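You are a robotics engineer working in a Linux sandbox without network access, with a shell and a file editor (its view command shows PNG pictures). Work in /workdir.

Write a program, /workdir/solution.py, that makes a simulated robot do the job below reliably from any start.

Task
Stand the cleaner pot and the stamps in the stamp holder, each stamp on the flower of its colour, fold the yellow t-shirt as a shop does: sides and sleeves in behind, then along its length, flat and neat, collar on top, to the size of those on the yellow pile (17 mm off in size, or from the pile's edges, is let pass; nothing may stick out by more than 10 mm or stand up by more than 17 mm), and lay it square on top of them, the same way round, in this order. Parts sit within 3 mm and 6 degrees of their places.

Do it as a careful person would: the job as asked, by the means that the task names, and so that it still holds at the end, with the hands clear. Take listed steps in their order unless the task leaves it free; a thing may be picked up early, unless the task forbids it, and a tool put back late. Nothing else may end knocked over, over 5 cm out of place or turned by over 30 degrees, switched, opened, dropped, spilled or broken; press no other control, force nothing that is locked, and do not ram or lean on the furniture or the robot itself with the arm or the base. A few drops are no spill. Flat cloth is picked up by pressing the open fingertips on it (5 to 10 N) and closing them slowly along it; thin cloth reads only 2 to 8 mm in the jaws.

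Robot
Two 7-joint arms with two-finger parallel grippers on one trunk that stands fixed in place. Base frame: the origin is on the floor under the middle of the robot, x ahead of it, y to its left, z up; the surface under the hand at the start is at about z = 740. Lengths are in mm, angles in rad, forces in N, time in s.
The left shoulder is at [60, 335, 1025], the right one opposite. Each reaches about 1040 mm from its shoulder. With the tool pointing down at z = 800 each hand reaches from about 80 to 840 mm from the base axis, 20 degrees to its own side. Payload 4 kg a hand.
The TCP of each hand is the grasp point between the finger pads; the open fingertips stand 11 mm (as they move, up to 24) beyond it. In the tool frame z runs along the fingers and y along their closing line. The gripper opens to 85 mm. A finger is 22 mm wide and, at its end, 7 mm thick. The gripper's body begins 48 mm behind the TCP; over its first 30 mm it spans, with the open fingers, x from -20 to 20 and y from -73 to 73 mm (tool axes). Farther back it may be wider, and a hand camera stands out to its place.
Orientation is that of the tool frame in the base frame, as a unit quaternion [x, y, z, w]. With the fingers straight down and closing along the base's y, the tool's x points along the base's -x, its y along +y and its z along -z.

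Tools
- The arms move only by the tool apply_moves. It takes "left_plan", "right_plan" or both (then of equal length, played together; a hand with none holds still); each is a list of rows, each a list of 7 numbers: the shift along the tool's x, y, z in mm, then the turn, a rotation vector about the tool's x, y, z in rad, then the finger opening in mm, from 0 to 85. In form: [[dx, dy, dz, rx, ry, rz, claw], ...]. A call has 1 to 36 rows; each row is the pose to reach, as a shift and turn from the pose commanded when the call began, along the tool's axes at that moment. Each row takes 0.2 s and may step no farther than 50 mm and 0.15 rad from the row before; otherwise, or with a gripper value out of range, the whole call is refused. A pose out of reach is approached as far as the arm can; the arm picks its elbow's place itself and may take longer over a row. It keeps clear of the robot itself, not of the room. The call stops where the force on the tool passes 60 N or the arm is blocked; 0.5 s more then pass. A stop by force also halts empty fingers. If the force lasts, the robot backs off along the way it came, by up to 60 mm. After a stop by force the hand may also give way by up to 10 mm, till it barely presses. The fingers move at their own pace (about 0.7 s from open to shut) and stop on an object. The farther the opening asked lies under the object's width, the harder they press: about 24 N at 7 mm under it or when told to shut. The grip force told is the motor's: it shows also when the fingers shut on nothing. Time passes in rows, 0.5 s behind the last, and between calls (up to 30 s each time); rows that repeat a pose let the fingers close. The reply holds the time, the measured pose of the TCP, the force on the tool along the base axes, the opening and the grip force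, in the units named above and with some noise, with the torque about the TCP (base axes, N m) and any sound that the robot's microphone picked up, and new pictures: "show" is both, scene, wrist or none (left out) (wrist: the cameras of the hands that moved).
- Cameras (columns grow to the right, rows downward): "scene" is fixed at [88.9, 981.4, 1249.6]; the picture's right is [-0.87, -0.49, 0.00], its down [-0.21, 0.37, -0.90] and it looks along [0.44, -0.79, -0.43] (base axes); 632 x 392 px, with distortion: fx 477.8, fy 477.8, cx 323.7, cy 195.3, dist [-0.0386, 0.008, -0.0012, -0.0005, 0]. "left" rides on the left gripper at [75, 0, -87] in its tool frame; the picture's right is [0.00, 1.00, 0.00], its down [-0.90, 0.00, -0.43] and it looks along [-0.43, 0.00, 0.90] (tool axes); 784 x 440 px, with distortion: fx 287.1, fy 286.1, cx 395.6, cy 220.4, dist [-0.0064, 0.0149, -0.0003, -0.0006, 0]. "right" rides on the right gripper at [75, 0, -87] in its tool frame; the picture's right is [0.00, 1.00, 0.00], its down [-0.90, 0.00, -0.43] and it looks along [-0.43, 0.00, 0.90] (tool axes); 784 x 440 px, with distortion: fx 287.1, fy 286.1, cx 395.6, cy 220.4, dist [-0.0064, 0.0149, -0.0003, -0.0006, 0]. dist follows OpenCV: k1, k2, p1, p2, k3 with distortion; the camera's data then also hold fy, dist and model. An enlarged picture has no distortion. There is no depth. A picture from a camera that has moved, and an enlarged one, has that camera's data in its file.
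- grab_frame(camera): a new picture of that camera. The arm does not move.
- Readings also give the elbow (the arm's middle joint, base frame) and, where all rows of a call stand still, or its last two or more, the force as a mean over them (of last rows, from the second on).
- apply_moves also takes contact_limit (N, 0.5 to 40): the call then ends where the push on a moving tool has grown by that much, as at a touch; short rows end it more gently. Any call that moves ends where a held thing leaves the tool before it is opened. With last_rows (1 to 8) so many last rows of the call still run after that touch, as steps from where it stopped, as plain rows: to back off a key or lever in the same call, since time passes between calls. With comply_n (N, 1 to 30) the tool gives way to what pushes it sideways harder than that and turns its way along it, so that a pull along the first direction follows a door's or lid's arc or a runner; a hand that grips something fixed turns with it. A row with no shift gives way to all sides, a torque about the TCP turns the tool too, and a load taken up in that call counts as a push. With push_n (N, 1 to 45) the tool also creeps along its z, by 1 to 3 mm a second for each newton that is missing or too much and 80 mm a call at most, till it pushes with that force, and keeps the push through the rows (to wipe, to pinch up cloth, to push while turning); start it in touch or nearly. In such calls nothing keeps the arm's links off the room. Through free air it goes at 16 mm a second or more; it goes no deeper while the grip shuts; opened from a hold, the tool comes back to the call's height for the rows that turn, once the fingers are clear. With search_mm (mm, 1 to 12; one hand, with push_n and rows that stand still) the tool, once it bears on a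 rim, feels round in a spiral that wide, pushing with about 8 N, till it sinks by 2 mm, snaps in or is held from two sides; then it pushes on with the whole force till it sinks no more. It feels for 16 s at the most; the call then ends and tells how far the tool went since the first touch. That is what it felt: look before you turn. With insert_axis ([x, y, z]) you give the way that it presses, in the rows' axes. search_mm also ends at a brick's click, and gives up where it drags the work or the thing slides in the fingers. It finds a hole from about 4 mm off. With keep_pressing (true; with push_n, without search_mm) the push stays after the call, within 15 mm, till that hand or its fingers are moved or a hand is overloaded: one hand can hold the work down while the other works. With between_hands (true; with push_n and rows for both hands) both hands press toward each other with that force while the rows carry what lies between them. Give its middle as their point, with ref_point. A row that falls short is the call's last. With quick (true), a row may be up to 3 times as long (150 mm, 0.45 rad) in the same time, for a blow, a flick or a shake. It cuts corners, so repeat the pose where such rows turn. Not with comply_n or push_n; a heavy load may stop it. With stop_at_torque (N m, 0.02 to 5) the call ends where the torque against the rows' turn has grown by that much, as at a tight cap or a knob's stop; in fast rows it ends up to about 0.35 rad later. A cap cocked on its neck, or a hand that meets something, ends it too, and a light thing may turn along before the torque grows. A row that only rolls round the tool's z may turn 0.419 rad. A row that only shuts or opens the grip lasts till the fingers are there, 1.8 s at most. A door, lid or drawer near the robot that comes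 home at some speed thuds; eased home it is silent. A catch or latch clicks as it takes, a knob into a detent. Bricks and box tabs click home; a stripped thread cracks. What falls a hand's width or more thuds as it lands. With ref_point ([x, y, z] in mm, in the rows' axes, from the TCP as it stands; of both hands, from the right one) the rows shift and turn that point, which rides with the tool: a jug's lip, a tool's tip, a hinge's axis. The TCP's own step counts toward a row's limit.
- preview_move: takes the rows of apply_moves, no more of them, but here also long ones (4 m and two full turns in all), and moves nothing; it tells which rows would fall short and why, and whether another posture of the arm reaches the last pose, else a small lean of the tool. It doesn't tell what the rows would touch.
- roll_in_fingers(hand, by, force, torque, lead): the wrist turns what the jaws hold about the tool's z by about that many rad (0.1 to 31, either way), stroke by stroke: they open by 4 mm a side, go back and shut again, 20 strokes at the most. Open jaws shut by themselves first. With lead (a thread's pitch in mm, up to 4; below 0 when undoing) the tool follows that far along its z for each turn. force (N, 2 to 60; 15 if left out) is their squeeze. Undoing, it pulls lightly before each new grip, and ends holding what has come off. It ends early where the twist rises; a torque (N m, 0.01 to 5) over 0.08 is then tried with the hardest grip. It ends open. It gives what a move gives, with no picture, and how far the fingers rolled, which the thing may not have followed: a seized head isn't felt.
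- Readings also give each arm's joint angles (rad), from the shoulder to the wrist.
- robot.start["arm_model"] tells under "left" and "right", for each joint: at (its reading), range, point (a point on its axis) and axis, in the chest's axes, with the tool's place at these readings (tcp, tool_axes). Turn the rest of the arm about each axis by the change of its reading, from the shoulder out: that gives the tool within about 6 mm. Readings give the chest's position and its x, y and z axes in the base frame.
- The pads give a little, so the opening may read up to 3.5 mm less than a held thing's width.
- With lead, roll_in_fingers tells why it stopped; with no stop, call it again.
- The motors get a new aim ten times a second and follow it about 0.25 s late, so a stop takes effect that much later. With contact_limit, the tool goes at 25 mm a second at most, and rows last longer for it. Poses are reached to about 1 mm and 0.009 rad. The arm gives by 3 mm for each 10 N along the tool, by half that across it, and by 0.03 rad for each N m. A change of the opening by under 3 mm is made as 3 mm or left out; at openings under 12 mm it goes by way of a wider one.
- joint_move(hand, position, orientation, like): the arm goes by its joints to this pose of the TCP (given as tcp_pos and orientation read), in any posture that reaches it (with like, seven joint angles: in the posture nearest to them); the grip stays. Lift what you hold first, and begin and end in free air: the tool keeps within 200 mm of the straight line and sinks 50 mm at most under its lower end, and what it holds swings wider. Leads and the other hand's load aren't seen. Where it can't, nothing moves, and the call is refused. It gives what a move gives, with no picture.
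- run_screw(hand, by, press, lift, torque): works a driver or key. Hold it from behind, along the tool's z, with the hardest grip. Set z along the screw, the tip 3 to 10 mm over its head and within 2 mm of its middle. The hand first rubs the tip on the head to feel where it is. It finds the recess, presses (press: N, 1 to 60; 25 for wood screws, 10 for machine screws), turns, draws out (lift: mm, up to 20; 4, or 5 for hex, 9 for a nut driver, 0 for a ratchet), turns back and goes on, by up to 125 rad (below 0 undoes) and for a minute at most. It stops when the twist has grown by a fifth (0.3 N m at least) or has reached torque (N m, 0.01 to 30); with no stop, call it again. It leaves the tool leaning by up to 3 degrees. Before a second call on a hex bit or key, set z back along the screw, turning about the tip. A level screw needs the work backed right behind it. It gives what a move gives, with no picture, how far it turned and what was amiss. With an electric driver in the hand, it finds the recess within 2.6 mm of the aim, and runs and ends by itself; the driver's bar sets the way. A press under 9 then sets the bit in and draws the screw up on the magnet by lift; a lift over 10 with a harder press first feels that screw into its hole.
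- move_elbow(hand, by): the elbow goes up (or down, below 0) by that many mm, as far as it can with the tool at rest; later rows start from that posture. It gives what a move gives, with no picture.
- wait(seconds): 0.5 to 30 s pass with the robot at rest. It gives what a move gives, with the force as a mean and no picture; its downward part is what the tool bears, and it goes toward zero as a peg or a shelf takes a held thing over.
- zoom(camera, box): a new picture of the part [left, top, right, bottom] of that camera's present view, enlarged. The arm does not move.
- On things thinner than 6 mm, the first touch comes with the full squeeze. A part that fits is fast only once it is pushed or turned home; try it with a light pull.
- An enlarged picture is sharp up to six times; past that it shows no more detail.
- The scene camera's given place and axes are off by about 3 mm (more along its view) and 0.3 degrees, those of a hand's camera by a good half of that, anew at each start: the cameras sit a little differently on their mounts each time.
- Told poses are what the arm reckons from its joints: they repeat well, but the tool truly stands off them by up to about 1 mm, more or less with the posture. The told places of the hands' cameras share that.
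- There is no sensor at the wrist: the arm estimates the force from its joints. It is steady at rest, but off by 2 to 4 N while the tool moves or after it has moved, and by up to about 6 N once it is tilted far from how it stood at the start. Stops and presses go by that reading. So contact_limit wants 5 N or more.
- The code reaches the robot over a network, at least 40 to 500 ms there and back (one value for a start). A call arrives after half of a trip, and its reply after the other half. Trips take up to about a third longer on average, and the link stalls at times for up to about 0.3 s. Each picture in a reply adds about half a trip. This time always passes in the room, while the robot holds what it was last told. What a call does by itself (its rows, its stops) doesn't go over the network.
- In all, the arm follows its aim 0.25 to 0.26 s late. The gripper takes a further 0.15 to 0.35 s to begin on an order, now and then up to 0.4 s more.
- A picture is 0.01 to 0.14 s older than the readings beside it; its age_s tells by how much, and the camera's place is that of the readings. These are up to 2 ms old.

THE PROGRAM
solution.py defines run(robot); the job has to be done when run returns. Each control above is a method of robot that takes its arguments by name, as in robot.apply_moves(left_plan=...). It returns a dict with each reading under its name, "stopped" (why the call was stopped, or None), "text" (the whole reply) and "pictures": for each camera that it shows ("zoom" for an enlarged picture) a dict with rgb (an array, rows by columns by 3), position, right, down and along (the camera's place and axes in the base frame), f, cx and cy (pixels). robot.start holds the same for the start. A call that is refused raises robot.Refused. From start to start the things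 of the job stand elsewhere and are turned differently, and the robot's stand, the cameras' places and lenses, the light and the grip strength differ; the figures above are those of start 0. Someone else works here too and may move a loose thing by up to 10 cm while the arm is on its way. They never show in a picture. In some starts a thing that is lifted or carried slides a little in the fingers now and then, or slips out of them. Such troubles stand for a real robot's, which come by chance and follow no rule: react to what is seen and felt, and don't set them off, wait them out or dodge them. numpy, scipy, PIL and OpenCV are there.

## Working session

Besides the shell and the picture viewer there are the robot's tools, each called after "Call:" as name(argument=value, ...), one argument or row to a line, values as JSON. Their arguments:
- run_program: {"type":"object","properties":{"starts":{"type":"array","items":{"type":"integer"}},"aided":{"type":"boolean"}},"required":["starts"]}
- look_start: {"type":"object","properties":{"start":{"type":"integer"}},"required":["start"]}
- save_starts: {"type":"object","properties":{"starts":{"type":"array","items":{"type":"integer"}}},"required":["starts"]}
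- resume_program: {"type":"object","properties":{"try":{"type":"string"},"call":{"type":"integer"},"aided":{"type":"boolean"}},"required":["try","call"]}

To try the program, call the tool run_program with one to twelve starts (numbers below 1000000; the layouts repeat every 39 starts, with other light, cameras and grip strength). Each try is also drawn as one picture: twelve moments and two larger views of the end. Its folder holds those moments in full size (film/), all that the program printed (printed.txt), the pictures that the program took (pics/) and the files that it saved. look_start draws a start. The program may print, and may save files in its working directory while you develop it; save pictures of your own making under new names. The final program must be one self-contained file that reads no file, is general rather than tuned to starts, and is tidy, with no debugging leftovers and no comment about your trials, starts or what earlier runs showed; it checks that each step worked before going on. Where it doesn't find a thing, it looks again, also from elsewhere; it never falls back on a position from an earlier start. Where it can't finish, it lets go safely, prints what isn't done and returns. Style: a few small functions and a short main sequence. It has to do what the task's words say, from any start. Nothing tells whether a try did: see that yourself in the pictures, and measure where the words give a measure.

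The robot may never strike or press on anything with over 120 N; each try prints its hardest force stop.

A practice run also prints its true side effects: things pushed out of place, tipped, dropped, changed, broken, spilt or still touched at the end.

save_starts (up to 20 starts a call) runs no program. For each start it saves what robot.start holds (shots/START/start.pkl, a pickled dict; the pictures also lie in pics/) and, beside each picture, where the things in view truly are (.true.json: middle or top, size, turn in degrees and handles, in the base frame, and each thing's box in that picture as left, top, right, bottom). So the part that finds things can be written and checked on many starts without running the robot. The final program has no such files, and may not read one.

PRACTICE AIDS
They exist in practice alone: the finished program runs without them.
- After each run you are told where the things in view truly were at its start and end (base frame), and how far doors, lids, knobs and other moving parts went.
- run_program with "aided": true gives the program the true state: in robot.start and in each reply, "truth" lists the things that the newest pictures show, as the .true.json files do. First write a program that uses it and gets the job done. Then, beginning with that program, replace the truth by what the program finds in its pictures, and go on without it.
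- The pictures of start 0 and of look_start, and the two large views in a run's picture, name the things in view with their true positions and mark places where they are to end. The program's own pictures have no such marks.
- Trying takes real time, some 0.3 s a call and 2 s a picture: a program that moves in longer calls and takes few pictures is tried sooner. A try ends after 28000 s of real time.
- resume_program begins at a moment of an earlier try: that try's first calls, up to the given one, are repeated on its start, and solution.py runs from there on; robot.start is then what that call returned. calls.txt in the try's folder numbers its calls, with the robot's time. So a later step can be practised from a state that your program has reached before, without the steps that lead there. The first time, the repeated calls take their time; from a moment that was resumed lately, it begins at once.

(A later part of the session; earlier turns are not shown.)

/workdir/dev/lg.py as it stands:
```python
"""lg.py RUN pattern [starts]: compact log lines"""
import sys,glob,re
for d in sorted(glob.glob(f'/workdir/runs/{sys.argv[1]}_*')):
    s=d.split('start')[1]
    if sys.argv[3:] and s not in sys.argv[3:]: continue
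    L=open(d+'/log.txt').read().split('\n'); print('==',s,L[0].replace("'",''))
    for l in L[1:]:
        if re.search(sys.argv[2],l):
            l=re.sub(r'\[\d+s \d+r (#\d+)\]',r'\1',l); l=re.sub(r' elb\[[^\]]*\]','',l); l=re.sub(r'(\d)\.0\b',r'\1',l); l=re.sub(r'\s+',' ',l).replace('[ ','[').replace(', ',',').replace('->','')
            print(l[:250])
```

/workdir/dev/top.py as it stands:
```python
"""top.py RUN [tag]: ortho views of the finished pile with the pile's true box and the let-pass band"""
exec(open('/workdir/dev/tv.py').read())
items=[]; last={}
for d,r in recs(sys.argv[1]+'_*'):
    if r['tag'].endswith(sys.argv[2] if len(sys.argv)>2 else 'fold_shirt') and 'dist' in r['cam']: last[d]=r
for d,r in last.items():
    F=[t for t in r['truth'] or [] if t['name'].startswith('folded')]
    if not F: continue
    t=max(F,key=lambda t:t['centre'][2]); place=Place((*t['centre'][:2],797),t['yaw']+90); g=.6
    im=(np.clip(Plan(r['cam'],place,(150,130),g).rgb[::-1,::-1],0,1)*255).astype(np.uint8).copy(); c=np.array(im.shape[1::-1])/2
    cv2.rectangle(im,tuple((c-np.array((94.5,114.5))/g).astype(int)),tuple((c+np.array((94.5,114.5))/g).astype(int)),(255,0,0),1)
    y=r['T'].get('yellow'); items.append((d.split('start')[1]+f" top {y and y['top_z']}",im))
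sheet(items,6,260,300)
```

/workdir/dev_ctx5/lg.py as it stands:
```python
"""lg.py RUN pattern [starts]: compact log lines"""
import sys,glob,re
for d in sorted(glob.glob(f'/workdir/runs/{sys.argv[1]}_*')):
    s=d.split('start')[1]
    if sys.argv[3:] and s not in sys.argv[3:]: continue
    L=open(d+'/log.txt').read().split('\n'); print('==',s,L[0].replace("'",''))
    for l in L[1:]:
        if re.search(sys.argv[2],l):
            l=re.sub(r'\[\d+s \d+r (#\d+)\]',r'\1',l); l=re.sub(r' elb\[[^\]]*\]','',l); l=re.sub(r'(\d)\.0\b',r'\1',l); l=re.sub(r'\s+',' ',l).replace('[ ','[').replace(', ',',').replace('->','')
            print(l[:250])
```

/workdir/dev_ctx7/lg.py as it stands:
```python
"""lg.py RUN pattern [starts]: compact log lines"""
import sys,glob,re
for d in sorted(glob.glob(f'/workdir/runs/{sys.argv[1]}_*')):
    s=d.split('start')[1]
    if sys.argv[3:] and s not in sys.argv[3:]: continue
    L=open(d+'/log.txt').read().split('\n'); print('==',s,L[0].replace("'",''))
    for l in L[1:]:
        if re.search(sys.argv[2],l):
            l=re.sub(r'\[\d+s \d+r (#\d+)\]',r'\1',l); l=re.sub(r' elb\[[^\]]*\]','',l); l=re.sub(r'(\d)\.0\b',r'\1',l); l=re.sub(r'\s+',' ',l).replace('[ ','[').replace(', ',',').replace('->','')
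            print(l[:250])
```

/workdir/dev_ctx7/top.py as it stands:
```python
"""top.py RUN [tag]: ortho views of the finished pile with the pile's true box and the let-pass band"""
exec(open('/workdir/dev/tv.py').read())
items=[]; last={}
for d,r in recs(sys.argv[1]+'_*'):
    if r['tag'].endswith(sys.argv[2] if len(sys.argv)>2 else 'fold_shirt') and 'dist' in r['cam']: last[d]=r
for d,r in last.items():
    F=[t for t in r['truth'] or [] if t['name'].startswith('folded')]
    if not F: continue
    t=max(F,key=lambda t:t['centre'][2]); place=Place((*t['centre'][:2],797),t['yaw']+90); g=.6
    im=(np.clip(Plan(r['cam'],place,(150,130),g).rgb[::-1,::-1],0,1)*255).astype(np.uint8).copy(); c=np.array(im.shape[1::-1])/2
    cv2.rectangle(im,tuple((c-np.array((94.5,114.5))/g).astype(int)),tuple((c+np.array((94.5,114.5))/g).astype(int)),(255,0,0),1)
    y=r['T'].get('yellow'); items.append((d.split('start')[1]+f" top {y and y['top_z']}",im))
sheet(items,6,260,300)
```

Call:
run_program(
  starts=[2597,2586,2601,2592,2598,2602,2603,2605,2607,2609,2611,2612],
  aided=true,
)

```text
start 2597: the program ran to its end; ended at 471 s after 250 calls; force stops 0; side effects: none; picture: runs/050_start2597/film.png
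truly, at the start (base frame, mm): red fabric stamp middle [536.0, 365.0, 764.0], turned -83.0 degrees; blue fabric stamp middle [565.0, 86.0, 764.0], turned -121.0 degrees; green fabric stamp middle [600.0, 184.0, 764.0], turned -78.0 degrees; purple fabric stamp middle [540.0, 253.0, 764.0], turned -110.0 degrees; pink fabric stamp middle [502.0, 136.0, 764.0], turned -56.0 degrees; orange fabric stamp middle [621.0, 302.0, 764.0], turned -112.0 degrees; cleaner pot middle [769.0, -400.0, 769.0], turned -130.0 degrees; yellow t-shirt middle [726.0, -149.0, 742.0], its own corners (two of the hem, then the upper outer ends) [[471.0, -21.0, 742.0], [523.0, -350.0, 742.0], [879.0, -381.0, 743.0], [800.0, 118.0, 743.0]], the middle of its top edge [926.0, -118.0, 742.0], 100% lying open; stamp holder middle [771.0, 250.0, 751.0], turned -90.0 degrees
truly, at the end (base frame, mm): red fabric stamp middle [704.0, 309.0, 777.0], turned -90.0 degrees; blue fabric stamp middle [704.0, 250.0, 777.0], turned -90.0 degrees; green fabric stamp middle [704.0, 192.0, 777.0], turned -90.0 degrees; purple fabric stamp middle [770.0, 309.0, 777.0], turned -90.0 degrees; pink fabric stamp middle [770.0, 251.0, 777.0], turned -90.0 degrees; orange fabric stamp middle [770.0, 192.0, 777.0], turned -90.0 degrees; cleaner pot middle [832.0, 251.0, 782.0], turned -66.0 degrees; yellow t-shirt middle [655.0, -571.0, 792.0], its own corners (two of the hem, then the upper outer ends) [[709.0, -495.0, 791.0], [730.0, -579.0, 791.0], [674.0, -525.0, 787.0], [710.0, -589.0, 795.0]], the middle of its top edge [765.0, -537.0, 783.0], 30% lying open; folded yellow t-shirt middle [656.0, -569.0, 771.0], turned -75.0 degrees; folded yellow t-shirt middle [658.0, -571.0, 750.0], turned -77.0 degrees

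start 2586: the program ran to its end; ended at 499 s after 258 calls; force stops 0; side effects: none; picture: runs/050_start2586/film.png
truly, at the start (base frame, mm): red fabric stamp middle [464.0, 371.0, 764.0], turned -66.0 degrees; blue fabric stamp middle [610.0, 96.0, 764.0], turned -108.0 degrees; green fabric stamp middle [456.0, 277.0, 764.0], turned 168.0 degrees; purple fabric stamp middle [538.0, 344.0, 764.0], turned -127.0 degrees; pink fabric stamp middle [545.0, 129.0, 764.0], turned 82.0 degrees; orange fabric stamp middle [472.0, 121.0, 764.0], turned -124.0 degrees; cleaner pot middle [908.0, -477.0, 769.0], turned -176.0 degrees; yellow t-shirt middle [676.0, -149.0, 742.0], its own corners (two of the hem, then the upper outer ends) [[421.0, -21.0, 742.0], [473.0, -350.0, 742.0], [829.0, -381.0, 743.0], [750.0, 118.0, 743.0]], the middle of its top edge [876.0, -117.0, 742.0], 100% lying open; stamp holder middle [721.0, 250.0, 751.0], turned -90.0 degrees
truly, at the end (base frame, mm): red fabric stamp middle [655.0, 308.0, 777.0], turned -90.0 degrees; blue fabric stamp middle [655.0, 251.0, 777.0], turned -90.0 degrees; green fabric stamp middle [655.0, 192.0, 777.0], turned 90.0 degrees; purple fabric stamp middle [722.0, 308.0, 777.0], turned -89.0 degrees; pink fabric stamp middle [722.0, 251.0, 777.0], turned 91.0 degrees; orange fabric stamp middle [722.0, 192.0, 777.0], turned -90.0 degrees; cleaner pot middle [783.0, 250.0, 782.0], turned -103.0 degrees; yellow t-shirt middle [607.0, -567.0, 792.0], its own corners (two of the hem, then the upper outer ends) [[674.0, -498.0, 789.0], [683.0, -569.0, 790.0], [615.0, -529.0, 793.0], [663.0, -585.0, 796.0]], the middle of its top edge [719.0, -527.0, 783.0], 29% lying open;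 folded yellow t-shirt middle [612.0, -565.0, 771.0], turned -68.0 degrees; folded yellow t-shirt middle [614.0, -572.0, 750.0], turned -71.0 degrees

start 2601: the program ran to its end; ended at 470 s after 253 calls; force stops 0; side effects: none; picture: runs/050_start2601/film.png
truly, at the start (base frame, mm): red fabric stamp middle [409.0, 368.0, 764.0], turned -95.0 degrees; blue fabric stamp middle [593.0, 109.0, 764.0], turned -2.0 degrees; green fabric stamp middle [410.0, 286.0, 764.0], turned 148.0 degrees; purple fabric stamp middle [594.0, 399.0, 764.0], turned -85.0 degrees; pink fabric stamp middle [398.0, 151.0, 764.0], turned -22.0 degrees; orange fabric stamp middle [533.0, 261.0, 764.0], turned -65.0 degrees; cleaner pot middle [865.0, -454.0, 769.0], turned 108.0 degrees; yellow t-shirt middle [626.0, -149.0, 742.0], its own corners (two of the hem, then the upper outer ends) [[371.0, -21.0, 742.0], [423.0, -350.0, 742.0], [779.0, -381.0, 743.0], [700.0, 118.0, 743.0]], the middle of its top edge [826.0, -117.0, 742.0], 100% lying open; stamp holder middle [671.0, 250.0, 751.0], turned -90.0 degrees; folded yellow t-shirt middle [571.0, -552.0, 771.0], turned -108.0 degrees; folded yellow t-shirt middle [566.0, -559.0, 750.0], turned -111.0 degrees
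truly, at the end (base frame, mm): red fabric stamp middle [606.0, 308.0, 777.0], turned -90.0 degrees; blue fabric stamp middle [605.0, 252.0, 777.0], turned -90.0 degrees; green fabric stamp middle [604.0, 194.0, 777.0], turned 90.0 degrees; purple fabric stamp middle [671.0, 309.0, 777.0], turned -91.0 degrees; pink fabric stamp middle [671.0, 251.0, 777.0], turned -90.0 degrees; orange fabric stamp middle [671.0, 193.0, 777.0], turned -90.0 degrees; cleaner pot middle [733.0, 250.0, 782.0], turned -127.0 degrees; yellow t-shirt middle [568.0, -553.0, 792.0], its own corners (two of the hem, then the upper outer ends) [[662.0, -530.0, 787.0], [639.0, -598.0, 791.0], [591.0, -527.0, 795.0], [603.0, -604.0, 796.0]], the middle of its top edge [681.0, -586.0, 783.0], 29% lying open; folded yellow t-shirt middle [572.0, -552.0, 771.0], turned -108.0 degrees; folded yellow t-shirt middle [566.0, -559.0, 750.0], turned -111.0 degrees

start 2592: the program ran to its end; ended at 540 s after 297 calls; force stops 0; side effects: none; picture: runs/050_start2592/film.png
truly, at the start (base frame, mm): red fabric stamp middle [503.0, 541.0, 764.0], turned -95.0 degrees; blue fabric stamp middle [629.0, 238.0, 764.0], turned 128.0 degrees; green fabric stamp middle [539.0, 335.0, 764.0], turned -84.0 degrees; purple fabric stamp middle [582.0, 519.0, 764.0], turned -68.0 degrees; pink fabric stamp middle [475.0, 227.0, 764.0], turned -52.0 degrees; orange fabric stamp middle [524.0, 400.0, 764.0], turned 150.0 degrees; cleaner pot middle [912.0, -284.0, 769.0], turned 169.0 degrees; yellow t-shirt middle [676.0, 1.0, 742.0], its own corners (two of the hem, then the upper outer ends) [[421.0, 129.0, 742.0], [473.0, -200.0, 742.0], [829.0, -231.0, 743.0], [750.0,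 268.0, 743.0]], the middle of its top edge [876.0, 33.0, 742.0], 100% lying open; folded yellow t-shirt middle [591.0, -323.0, 771.0], turned -75.0 degrees; folded yellow t-shirt middle [593.0, -326.0, 750.0], turned -78.0 degrees; stamp holder middle [721.0, 400.0, 751.0], turned -90.0 degrees
truly, at the end (base frame, mm): red fabric stamp middle [655.0, 459.0, 777.0], turned -89.0 degrees; blue fabric stamp middle [655.0, 401.0, 777.0], turned 90.0 degrees; green fabric stamp middle [656.0, 343.0, 777.0], turned -90.0 degrees; purple fabric stamp middle [720.0, 460.0, 777.0], turned -90.0 degrees; pink fabric stamp middle [721.0, 402.0, 777.0], turned -90.0 degrees; orange fabric stamp middle [721.0, 343.0, 777.0], turned 90.0 degrees; cleaner pot middle [783.0, 402.0, 782.0], turned -65.0 degrees; yellow t-shirt middle [575.0, -322.0, 791.0], its own corners (two of the hem, then the upper outer ends) [[641.0, -264.0, 789.0], [665.0, -354.0, 791.0], [593.0, -290.0, 787.0], [634.0, -351.0, 794.0]], the middle of its top edge [688.0, -296.0, 783.0], 30% lying open; folded yellow t-shirt middle [591.0, -323.0, 771.0], turned -75.0 degrees; folded yellow t-shirt middle [593.0, -326.0, 750.0], turned -78.0 degrees; stamp holder middle [720.0, 401.0, 751.0], turned -90.0 degrees
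Not done: lay it on the pile, check the stamp holder (the t-shirt does not lie square on the pile)

start 2598: the program ran to its end; ended at 515 s after 257 calls; force stops 0; side effects: none; picture: runs/050_start2598/film.png
truly, at the start (base frame, mm): red fabric stamp middle [520.0, 453.0, 764.0], turned -102.0 degrees; blue fabric stamp middle [600.0, 159.0, 764.0], turned -142.0 degrees; green fabric stamp middle [507.0, 298.0, 764.0], turned -67.0 degrees; purple fabric stamp middle [648.0, 447.0, 764.0], turned -105.0 degrees; pink fabric stamp middle [464.0, 161.0, 764.0], turned -42.0 degrees; orange fabric stamp middle [579.0, 279.0, 764.0], turned -162.0 degrees; cleaner pot middle [929.0, -316.0, 769.0], turned 118.0 degrees; yellow t-shirt middle [676.0, -99.0, 742.0], its own corners (two of the hem, then the upper outer ends) [[421.0, 29.0, 742.0], [473.0, -300.0, 742.0], [829.0, -331.0, 743.0], [750.0, 168.0, 743.0]], the middle of its top edge [876.0, -67.0, 742.0], 100% lying open; stamp holder middle [721.0, 300.0, 751.0], turned -90.0 degrees; folded yellow t-shirt middle [636.0, -485.0, 771.0], turned -115.0 degrees; folded yellow t-shirt middle [630.0, -487.0, 750.0], turned -118.0 degrees
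truly, at the end (base frame, mm): red fabric stamp middle [654.0, 358.0, 777.0], turned -90.0 degrees; blue fabric stamp middle [654.0, 301.0, 777.0], turned -90.0 degrees; green fabric stamp middle [654.0, 243.0, 777.0], turned -90.0 degrees; purple fabric stamp middle [721.0, 359.0, 777.0], turned -90.0 degrees; pink fabric stamp middle [721.0, 300.0, 777.0], turned -90.0 degrees; orange fabric stamp middle [720.0, 243.0, 777.0], turned -90.0 degrees; cleaner pot middle [782.0, 301.0, 782.0], turned -128.0 degrees; yellow t-shirt middle [638.0, -491.0, 792.0], its own corners (two of the hem, then the upper outer ends) [[729.0, -495.0, 790.0], [697.0, -558.0, 791.0], [672.0, -479.0, 789.0], [670.0, -544.0, 796.0]], the middle of its top edge [737.0, -544.0, 783.0], 29% lying open; folded yellow t-shirt middle [636.0, -485.0, 771.0], turned -115.0 degrees; folded yellow t-shirt middle [630.0, -487.0, 750.0], turned -118.0 degrees

start 2602: the program ran to its end; ended at 563 s after 308 calls; force stops 0; side effects: none; picture: runs/050_start2602/film.png
truly, at the start (base frame, mm): red fabric stamp middle [493.0, 490.0, 764.0], turned -74.0 degrees; blue fabric stamp middle [552.0, 140.0, 764.0], turned -121.0 degrees; green fabric stamp middle [560.0, 472.0, 764.0], turned -161.0 degrees; purple fabric stamp middle [626.0, 496.0, 764.0], turned 28.0 degrees; pink fabric stamp middle [491.0, 304.0, 764.0], turned -63.0 degrees; orange fabric stamp middle [528.0, 370.0, 764.0], turned -75.0 degrees; cleaner pot middle [815.0, -393.0, 769.0], turned 60.0 degrees; yellow t-shirt middle [676.0, -49.0, 742.0], its own corners (two of the hem, then the upper outer ends) [[421.0, 79.0, 742.0], [473.0, -250.0, 742.0], [829.0, -281.0, 743.0], [750.0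, 218.0, 743.0]], the middle of its top edge [876.0, -17.0, 742.0], 100% lying open; stamp holder middle [721.0, 350.0, 751.0], turned -90.0 degrees
truly, at the end (base frame, mm): red fabric stamp middle [654.0, 408.0, 777.0], turned -89.0 degrees; blue fabric stamp middle [654.0, 350.0, 777.0], turned -90.0 degrees; green fabric stamp middle [654.0, 293.0, 777.0], turned -90.0 degrees; purple fabric stamp middle [720.0, 407.0, 777.0], turned 90.0 degrees; pink fabric stamp middle [720.0, 350.0, 777.0], turned -90.0 degrees; orange fabric stamp middle [720.0, 292.0, 777.0], turned -90.0 degrees; cleaner pot middle [782.0, 350.0, 782.0], turned 131.0 degrees; yellow t-shirt middle [578.0, -482.0, 792.0], its own corners (two of the hem, then the upper outer ends) [[654.0, -445.0, 791.0], [656.0, -519.0, 791.0], [618.0, -441.0, 790.0], [630.0, -523.0, 795.0]], the middle of its top edge [693.0, -480.0, 783.0], 30% lying open; folded yellow t-shirt middle [579.0, -487.0, 771.0], turned -91.0 degrees; folded yellow t-shirt middle [578.0, -497.0, 750.0], turned -93.0 degrees

start 2603: the program ran to its end; ended at 556 s after 317 calls; force stops 0; side effects: none; picture: runs/050_start2603/film.png
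truly, at the start (base frame, mm): red fabric stamp middle [313.0, 452.0, 764.0], turned -94.0 degrees; blue fabric stamp middle [477.0, 180.0, 764.0], turned -172.0 degrees; green fabric stamp middle [309.0, 359.0, 764.0], turned -51.0 degrees; purple fabric stamp middle [373.0, 429.0, 764.0], turned -85.0 degrees; pink fabric stamp middle [398.0, 276.0, 764.0], turned 71.0 degrees; orange fabric stamp middle [302.0, 279.0, 764.0], turned -124.0 degrees; cleaner pot middle [711.0, -369.0, 769.0], turned -15.0 degrees; yellow t-shirt middle [526.0, -49.0, 742.0], its own corners (two of the hem, then the upper outer ends) [[271.0, 79.0, 742.0], [323.0, -250.0, 742.0], [679.0, -280.0, 743.0], [600.0, 218.0, 743.0]], the middle of its top edge [726.0, -17.0, 742.0], 100% lying open; stamp holder middle [571.0, 350.0, 751.0], turned -90.0 degrees; leaflet middle [853.0, 321.0, 873.0], turned -90.0 degrees
truly, at the end (base frame, mm): red fabric stamp middle [505.0, 407.0, 777.0], turned -90.0 degrees; blue fabric stamp middle [505.0, 350.0, 777.0], turned -90.0 degrees; green fabric stamp middle [506.0, 292.0, 777.0], turned -90.0 degrees; purple fabric stamp middle [572.0, 408.0, 777.0], turned -90.0 degrees; pink fabric stamp middle [572.0, 350.0, 777.0], turned 90.0 degrees; orange fabric stamp middle [572.0, 291.0, 777.0], turned -90.0 degrees; cleaner pot middle [633.0, 350.0, 782.0], turned 87.0 degrees; yellow t-shirt middle [440.0, -472.0, 792.0], its own corners (two of the hem, then the upper outer ends) [[507.0, -417.0, 790.0], [526.0, -480.0, 791.0], [447.0, -427.0, 791.0], [498.0, -505.0, 795.0]], the middle of its top edge [551.0, -438.0, 784.0], 29% lying open; folded yellow t-shirt middle [438.0, -466.0, 771.0], turned -73.0 degrees; folded yellow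 t-shirt middle [440.0, -470.0, 750.0], turned -75.0 degrees; stamp holder middle [571.0, 350.0, 751.0], turned -90.0 degrees

start 2605: the program ran to its end; ended at 466 s after 255 calls; force stops 0; side effects: none; picture: runs/050_start2605/film.png
truly, at the start (base frame, mm): red fabric stamp middle [515.0, 540.0, 764.0], turned -99.0 degrees; blue fabric stamp middle [511.0, 215.0, 764.0], turned -176.0 degrees; green fabric stamp middle [380.0, 421.0, 764.0], turned -57.0 degrees; purple fabric stamp middle [459.0, 473.0, 764.0], turned -98.0 degrees; pink fabric stamp middle [423.0, 241.0, 764.0], turned -39.0 degrees; orange fabric stamp middle [470.0, 375.0, 764.0], turned -89.0 degrees; cleaner pot middle [741.0, -305.0, 769.0], turned 173.0 degrees; yellow t-shirt middle [576.0, 1.0, 742.0], its own corners (two of the hem, then the upper outer ends) [[321.0, 129.0, 742.0], [373.0, -200.0, 742.0], [729.0, -230.0, 743.0], [650.0, 268.0, 743.0]], the middle of its top edge [776.0, 33.0, 742.0], 100% lying open; folded yellow t-shirt middle [501.0, -329.0, 771.0], turned -75.0 degrees; folded yellow t-shirt middle [504.0, -331.0, 750.0], turned -78.0 degrees; stamp holder middle [621.0, 400.0, 751.0], turned -90.0 degrees
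truly, at the end (base frame, mm): red fabric stamp middle [556.0, 458.0, 777.0], turned -90.0 degrees; blue fabric stamp middle [555.0, 401.0, 777.0], turned -90.0 degrees; green fabric stamp middle [555.0, 341.0, 777.0], turned -90.0 degrees; purple fabric stamp middle [622.0, 458.0, 777.0], turned -90.0 degrees; pink fabric stamp middle [621.0, 399.0, 777.0], turned -90.0 degrees; orange fabric stamp middle [621.0, 341.0, 777.0], turned -90.0 degrees; cleaner pot middle [682.0, 399.0, 782.0], turned -124.0 degrees; yellow t-shirt middle [499.0, -329.0, 793.0], its own corners (two of the hem, then the upper outer ends) [[569.0, -273.0, 789.0], [586.0, -333.0, 792.0], [507.0, -297.0, 789.0], [560.0, -352.0, 796.0]], the middle of its top edge [613.0, -297.0, 783.0], 29% lying open; folded yellow t-shirt middle [502.0, -329.0, 771.0], turned -75.0 degrees; folded yellow t-shirt middle [504.0, -331.0, 750.0], turned -78.0 degrees; stamp holder middle [621.0, 400.0, 751.0], turned -90.0 degrees

start 2607: the program ran to its end; ended at 650 s after 350 calls; force stops 0; side effects: none; picture: runs/050_start2607/film.png
truly, at the start (base frame, mm): red fabric stamp middle [472.0, 506.0, 764.0], turned -71.0 degrees; blue fabric stamp middle [503.0, 222.0, 764.0], turned -122.0 degrees; green fabric stamp middle [429.0, 398.0, 764.0], turned -68.0 degrees; purple fabric stamp middle [537.0, 441.0, 764.0], turned -118.0 degrees; pink fabric stamp middle [397.0, 234.0, 764.0], turned 34.0 degrees; orange fabric stamp middle [541.0, 285.0, 764.0], turned -80.0 degrees; cleaner pot middle [780.0, -434.0, 769.0], turned -128.0 degrees; yellow t-shirt middle [626.0, -49.0, 742.0], its own corners (two of the hem, then the upper outer ends) [[371.0, 79.0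, 742.0], [423.0, -250.0, 742.0], [779.0, -280.0, 743.0], [700.0, 218.0, 743.0]], the middle of its top edge [826.0, -17.0, 742.0], 100% lying open; stamp holder middle [671.0, 350.0, 751.0], turned -90.0 degrees
truly, at the end (base frame, mm): red fabric stamp middle [605.0, 408.0, 777.0], turned -90.0 degrees; blue fabric stamp middle [606.0, 350.0, 777.0], turned -90.0 degrees; green fabric stamp middle [607.0, 291.0, 777.0], turned -90.0 degrees; purple fabric stamp middle [672.0, 408.0, 777.0], turned -90.0 degrees; pink fabric stamp middle [671.0, 351.0, 777.0], turned 90.0 degrees; orange fabric stamp middle [672.0, 292.0, 777.0], turned -90.0 degrees; cleaner pot middle [733.0, 351.0, 782.0], turned -51.0 degrees; yellow t-shirt middle [573.0, -480.0, 792.0], its own corners (two of the hem, then the upper outer ends) [[618.0, -399.0, 792.0], [648.0, -466.0, 791.0], [585.0, -428.0, 786.0], [633.0, -488.0, 795.0]], the middle of its top edge [674.0, -417.0, 782.0], 30% lying open; folded yellow t-shirt middle [574.0, -480.0, 771.0], turned -60.0 degrees; folded yellow t-shirt middle [576.0, -491.0, 750.0], turned -63.0 degrees; stamp holder middle [671.0, 350.0, 751.0], turned -90.0 degrees
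Not done: lay it on the pile, check the stamp holder (the t-shirt does not lie square on the pile)

start 2609: the program ran to its end; ended at 457 s after 248 calls; force stops 0; side effects: none; picture: runs/050_start2609/film.png
truly, at the start (base frame, mm): red fabric stamp middle [410.0, 354.0, 764.0], turned -103.0 degrees; blue fabric stamp middle [418.0, 78.0, 764.0], turned -108.0 degrees; green fabric stamp middle [523.0, 180.0, 764.0], turned -25.0 degrees; purple fabric stamp middle [484.0, 320.0, 764.0], turned -63.0 degrees; pink fabric stamp middle [422.0, 177.0, 764.0], turned -81.0 degrees; orange fabric stamp middle [527.0, 241.0, 764.0], turned -99.0 degrees; cleaner pot middle [881.0, -429.0, 769.0], turned 101.0 degrees; yellow t-shirt middle [626.0, -149.0, 742.0], its own corners (two of the hem, then the upper outer ends) [[371.0, -21.0, 742.0], [423.0, -350.0, 742.0], [779.0, -381.0, 743.0], [700.0, 118.0, 743.0]], the middle of its top edge [826.0, -117.0, 742.0], 100% lying open; stamp holder middle [671.0, 250.0, 751.0], turned -90.0 degrees
truly, at the end (base frame, mm): red fabric stamp middle [606.0, 308.0, 777.0], turned -89.0 degrees; blue fabric stamp middle [605.0, 250.0, 777.0], turned -90.0 degrees; green fabric stamp middle [605.0, 191.0, 777.0], turned -90.0 degrees; purple fabric stamp middle [671.0, 308.0, 777.0], turned -90.0 degrees; pink fabric stamp middle [672.0, 249.0, 777.0], turned -90.0 degrees; orange fabric stamp middle [672.0, 191.0, 777.0], turned -90.0 degrees; cleaner pot middle [733.0, 250.0, 782.0], turned -179.0 degrees; yellow t-shirt middle [558.0, -598.0, 792.0], its own corners (two of the hem, then the upper outer ends) [[618.0, -530.0, 790.0], [640.0, -589.0, 790.0], [579.0, -549.0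, 790.0], [627.0, -619.0, 796.0]], the middle of its top edge [662.0, -547.0, 783.0], 30% lying open; folded yellow t-shirt middle [560.0, -592.0, 771.0], turned -64.0 degrees; folded yellow t-shirt middle [562.0, -603.0, 750.0], turned -67.0 degrees

start 2611: the program ran to its end; ended at 515 s after 287 calls; force stops 0; side effects: none; picture: runs/050_start2611/film.png
truly, at the start (base frame, mm): red fabric stamp middle [567.0, 612.0, 764.0], turned -59.0 degrees; blue fabric stamp middle [664.0, 323.0, 764.0], turned 13.0 degrees; green fabric stamp middle [566.0, 370.0, 764.0], turned -42.0 degrees; purple fabric stamp middle [579.0, 530.0, 764.0], turned -88.0 degrees; pink fabric stamp middle [511.0, 304.0, 764.0], turned -92.0 degrees; orange fabric stamp middle [478.0, 408.0, 764.0], turned -127.0 degrees; cleaner pot middle [828.0, -214.0, 769.0], turned 90.0 degrees; yellow t-shirt middle [676.0, 51.0, 742.0], its own corners (two of the hem, then the upper outer ends) [[421.0, 179.0, 742.0], [473.0, -150.0, 742.0], [829.0, -181.0, 743.0], [750.0, 318.0, 743.0]], the middle of its top edge [876.0, 83.0, 742.0], 100% lying open; stamp holder middle [721.0, 450.0, 751.0], turned -90.0 degrees
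truly, at the end (base frame, mm): red fabric stamp middle [656.0, 508.0, 777.0], turned -91.0 degrees; blue fabric stamp middle [656.0, 449.0, 777.0], turned 90.0 degrees; green fabric stamp middle [656.0, 393.0, 777.0], turned -91.0 degrees; purple fabric stamp middle [721.0, 509.0, 777.0], turned -90.0 degrees; pink fabric stamp middle [721.0, 450.0, 777.0], turned -90.0 degrees; orange fabric stamp middle [722.0, 392.0, 777.0], turned -90.0 degrees; cleaner pot middle [785.0, 450.0, 782.0], turned 134.0 degrees; yellow t-shirt middle [562.0, -298.0, 792.0], its own corners (two of the hem, then the upper outer ends) [[653.0, -257.0, 789.0], [642.0, -328.0, 792.0], [554.0, -268.0, 786.0], [604.0, -339.0, 796.0]], the middle of its top edge [679.0, -309.0, 783.0], 28% lying open; folded yellow t-shirt middle [566.0, -303.0, 771.0], turned -95.0 degrees; folded yellow t-shirt middle [562.0, -322.0, 750.0], turned -95.0 degrees; stamp holder middle [721.0, 450.0, 751.0], turned -90.0 degrees

start 2612: the program ran to its end; ended at 438 s after 238 calls; force stops 0; side effects: none; picture: runs/050_start2612/film.png
truly, at the start (base frame, mm): red fabric stamp middle [372.0, 547.0, 764.0], turned -79.0 degrees; blue fabric stamp middle [378.0, 247.0, 764.0], turned -80.0 degrees; green fabric stamp middle [343.0, 460.0, 764.0], turned -78.0 degrees; purple fabric stamp middle [438.0, 598.0, 764.0], turned 98.0 degrees; pink fabric stamp middle [449.0, 356.0, 764.0], turned -47.0 degrees; orange fabric stamp middle [475.0, 518.0, 764.0], turned -124.0 degrees; cleaner pot middle [657.0, -293.0, 769.0], turned -144.0 degrees; yellow t-shirt middle [576.0, 51.0, 742.0], its own corners (two of the hem, then the upper outer ends) [[321.0, 179.0,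 742.0], [373.0, -150.0, 742.0], [729.0, -180.0, 743.0], [650.0, 318.0, 743.0]], the middle of its top edge [776.0, 83.0, 742.0], 100% lying open; stamp holder middle [621.0, 450.0, 751.0], turned -90.0 degrees
truly, at the end (base frame, mm): red fabric stamp middle [556.0, 507.0, 777.0], turned -90.0 degrees; blue fabric stamp middle [555.0, 450.0, 777.0], turned -90.0 degrees; green fabric stamp middle [555.0, 392.0, 777.0], turned -90.0 degrees; purple fabric stamp middle [622.0, 508.0, 777.0], turned 90.0 degrees; pink fabric stamp middle [622.0, 450.0, 777.0], turned -89.0 degrees; orange fabric stamp middle [622.0, 392.0, 777.0], turned -90.0 degrees; cleaner pot middle [685.0, 450.0, 782.0], turned -98.0 degrees; yellow t-shirt middle [478.0, -373.0, 792.0], its own corners (two of the hem, then the upper outer ends) [[561.0, -348.0, 789.0], [557.0, -415.0, 789.0], [501.0, -346.0, 789.0], [522.0, -421.0, 795.0]], the middle of its top edge [595.0, -375.0, 781.0], 30% lying open; folded yellow t-shirt middle [479.0, -368.0, 771.0], turned -92.0 degrees; folded yellow t-shirt middle [478.0, -378.0, 750.0], turned -95.0 degrees; stamp holder middle [621.0, 450.0, 751.0], turned -90.0 degrees
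```

```bash
cd /workdir && python3 dev/lg.py 050 'first|patted|Not done|swing .*False|rescue|lay_again' | cut -c1-150; python3 dev/top.py 050 lies_square
```

```text
== 2586 layout 12 {}
#109 rescue  None 
first [104.6 -80. 94.7 95.2 -102.6 91.7 -106.3 -96.5] hem [80.5 38.5 63.4 -31. ] neck [111.2 -4.3] 818
patted [105.9 -79.4 101.5 90.4 -104.9 91.5 -109.1 -95.4] hem [80.5 38.5 63.4 -31. ] neck [112.1 -4.7] 810
== 2592 layout 18 {}
#94 rescue  None 
first [92.7 -84.8 95. 99.3 -109.6 106.2 -118.5 -90.6] hem [65.2 44.3 64.3 -48.9] neck [101.2 2.1] 813
patted [96.7 -89. 95. 99.3 -111.5 106.8 -118.5 -90.6] hem [65.2 44.3 64.3 -48.9] neck [101.9 0.9] 810
Not done: lay it on the pile,check the stamp holder (the t-shirt does not lie square on the pile)
== 2597 layout 23 {}
first [123.5 -78.4 83.3 101.4 -107.5 78.4 -95.2 -109.6] hem [67.1 54.9 66.4 -31.6] neck [107.4 -0.9] 824
patted [123.5 -78.4 85. 99.9 -113.1 76.8 -97.2 -109.1] hem [67.1 54.9 66.4 -31.6] neck [110.8 0.3] 813
== 2598 layout 24 {}
first [105.7 85.5 -88.2 85.6 -89.9 -102.3 108.3 -95.1] hem [89.2 26.7 84.6 -44.3] neck [115. -16.6] 824
patted [108. 87.6 -91.7 86.2 -96.1 -100.7 109.6 -95.6] hem [88.2 26.2 84.6 -44.3] neck [115.5 -15.3] 813
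== 2601 layout 27 {}
first [94.4 94.4 -104.8 85.7 -92.3 -98.7 117.7 -74.2] hem [81.7 43.4 79.3 -27.4] neck [115. -3.9] 820
patted [100.9 90.1 -107.6 84.9 -93.6 -98. 119. -74.9] hem [81.5 44.4 79.3 -27.4] neck [116. -3.6] 813
== 2602 layout 28 {}
#21 rescue  None 
first [108.1 -90. 99.4 94. -95.6 95.3 -99.9 -98.8] hem [73.9 40.8 76.6 -34.2] neck [109.2 5.1] 820
patted [110. -88.9 101.4 97. -104.5 87.2 -101.9 -98.8] hem [72.9 39.7 75.6 -34.2] neck [112.2 5.1] 812
== 2603 layout 29 {}
#25 rescue  None 
first [114.3 -84.5 101.7 77.4 -101.7 85.6 -94.6 -99.6] hem [78. 24.1 77.6 -42. ] neck [111.5 -8.9] 818
patted [115.6 -87. 105.1 78.3 -102.7 85.9 -97.2 -97.8] hem [78. 24.1 76.6 -41.7] neck [113.4 -9.5] 814
== 2605 layout 31 {}
first [114.4 -74.8 98.3 91.6 -99.9 84.3 -95.9 -92.2] hem [80. 33.3 80.4 -29. ] neck [115. -1.3] 816
patted [114.8 -77. 98.5 92.5 -104. 84.4 -89.3 -98.2] hem [80. 33.3 80.4 -29. ] neck [116. -1.6] 812
== 2607 layout 33 {}
#41 rescue  None 
#130 rescue  P(522,620,740,0) 
first [114.3 -93.2 101.2 87.4 -98.6 89.1 -97.4 -102. ] hem [78.4 42.8 71.6 -29.8] neck [114.4 -0.5] 819
patted [114.8 -92.4 106.5 86.6 -100.5 87.8 -98.3 -101.5] hem [78.9 43.7 70.8 -29.3] neck [118. -0.3] 810
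Not done: lay it on the pile,check the stamp holder (the t-shirt does not lie square on the pile)
== 2609 layout 35 {}
first [104. -99.7 99.9 90.3 -106.6 82. -100.9 -95.5] hem [80.4 29.7 74.7 -32. ] neck [111.6 -4.4] 818
patted [107.6 -99.3 102.6 91.2 -110.7 82.9 -103.1 -95.5] hem [80.4 29.7 74.3 -32.9] neck [112.5 -4.8] 811
== 2611 layout 37 {}
first [111.1 -67.1 96.5 99.3 -102.6 93.4 -95.5 -93.6] hem [84. 48.3 78. -23.3] neck [112.5 -0.8] 817
patted [95.4 100.2 -105.6 93.2 -97.6 -92.7 110.3 -70.2] hem [83. 48.2 77. -23.4] neck [112.6 -1.8] 811
== 2612 layout 38 {}
first [111.2 -88.8 104.2 81.1 -102.9 89.5 -100.6 -101.5] hem [81.3 20.7 78.5 -46.3] neck [114.8 -5.7] 817
patted [111.3 -91.8 112.3 77.3 -104.9 88.5 -101.6 -100.5] hem [81.3 20.7 78.5 -46.3] neck [115.8 -5.7] 810
```

View /workdir/viz/s.png

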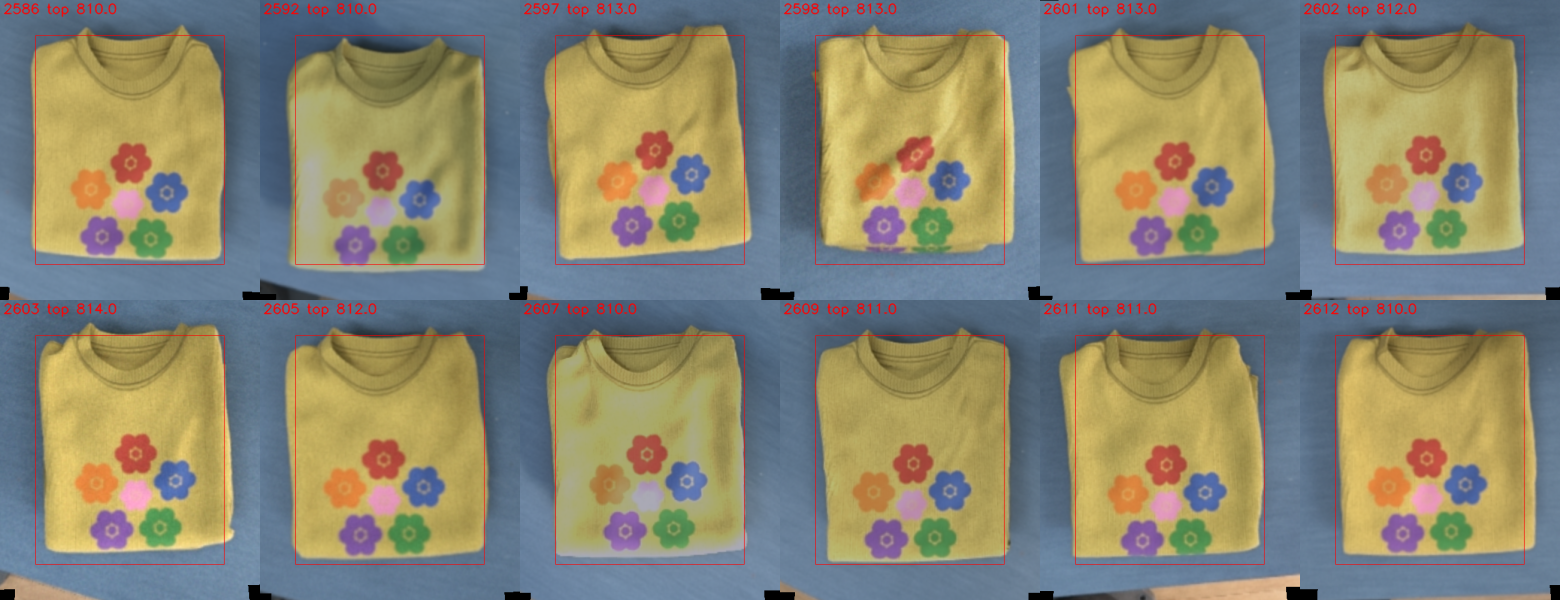

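```bash
cd /workdir && cat dev/scores.py | head -40 && wc -l dev/lib.py dev/vis.py dev/task1.py dev/task2.py && cat dev/build.sh
```

```text
exec(open('/workdir/dev/tv.py').read())
out=[]
for run in ('032','037','038','039','040'):
  for d,r in recs(run+'_*'):
    if r['tag'].endswith('lies_square') and 'dist' in r['cam']:
        F=[t for t in r['truth'] or [] if t['name'].startswith('folded')]
        if not F: continue
        t=max(F,key=lambda t:t['centre'][2]); top=Place((*t['centre'][:2],797),t['yaw']+90)
        s,_=fit_print(Plan(r['cam'], top.moved(-60), (80, 80), 1), range(-12, 13, 2)); y=r['T'].get('yellow')
        out.append((round(s,2),run,d.split('start')[1],y and y['top_z']))
print(len(out),sorted(out)[:16])
  280 dev/lib.py
  365 dev/vis.py
  282 dev/task1.py
  353 dev/task2.py
 1280 total
#!/bin/sh
cd /workdir/dev
if [ "$1" = final ]; then cat lib.py vis.py task1.py task2.py > ../solution.py; else cat lib.py vis.py task1.py task2.py wrap.py var.py $1 > ../solution.py; fi
python3 -m pyflakes ../solution.py 2>/dev/null; python3 -m py_compile ../solution.py
```

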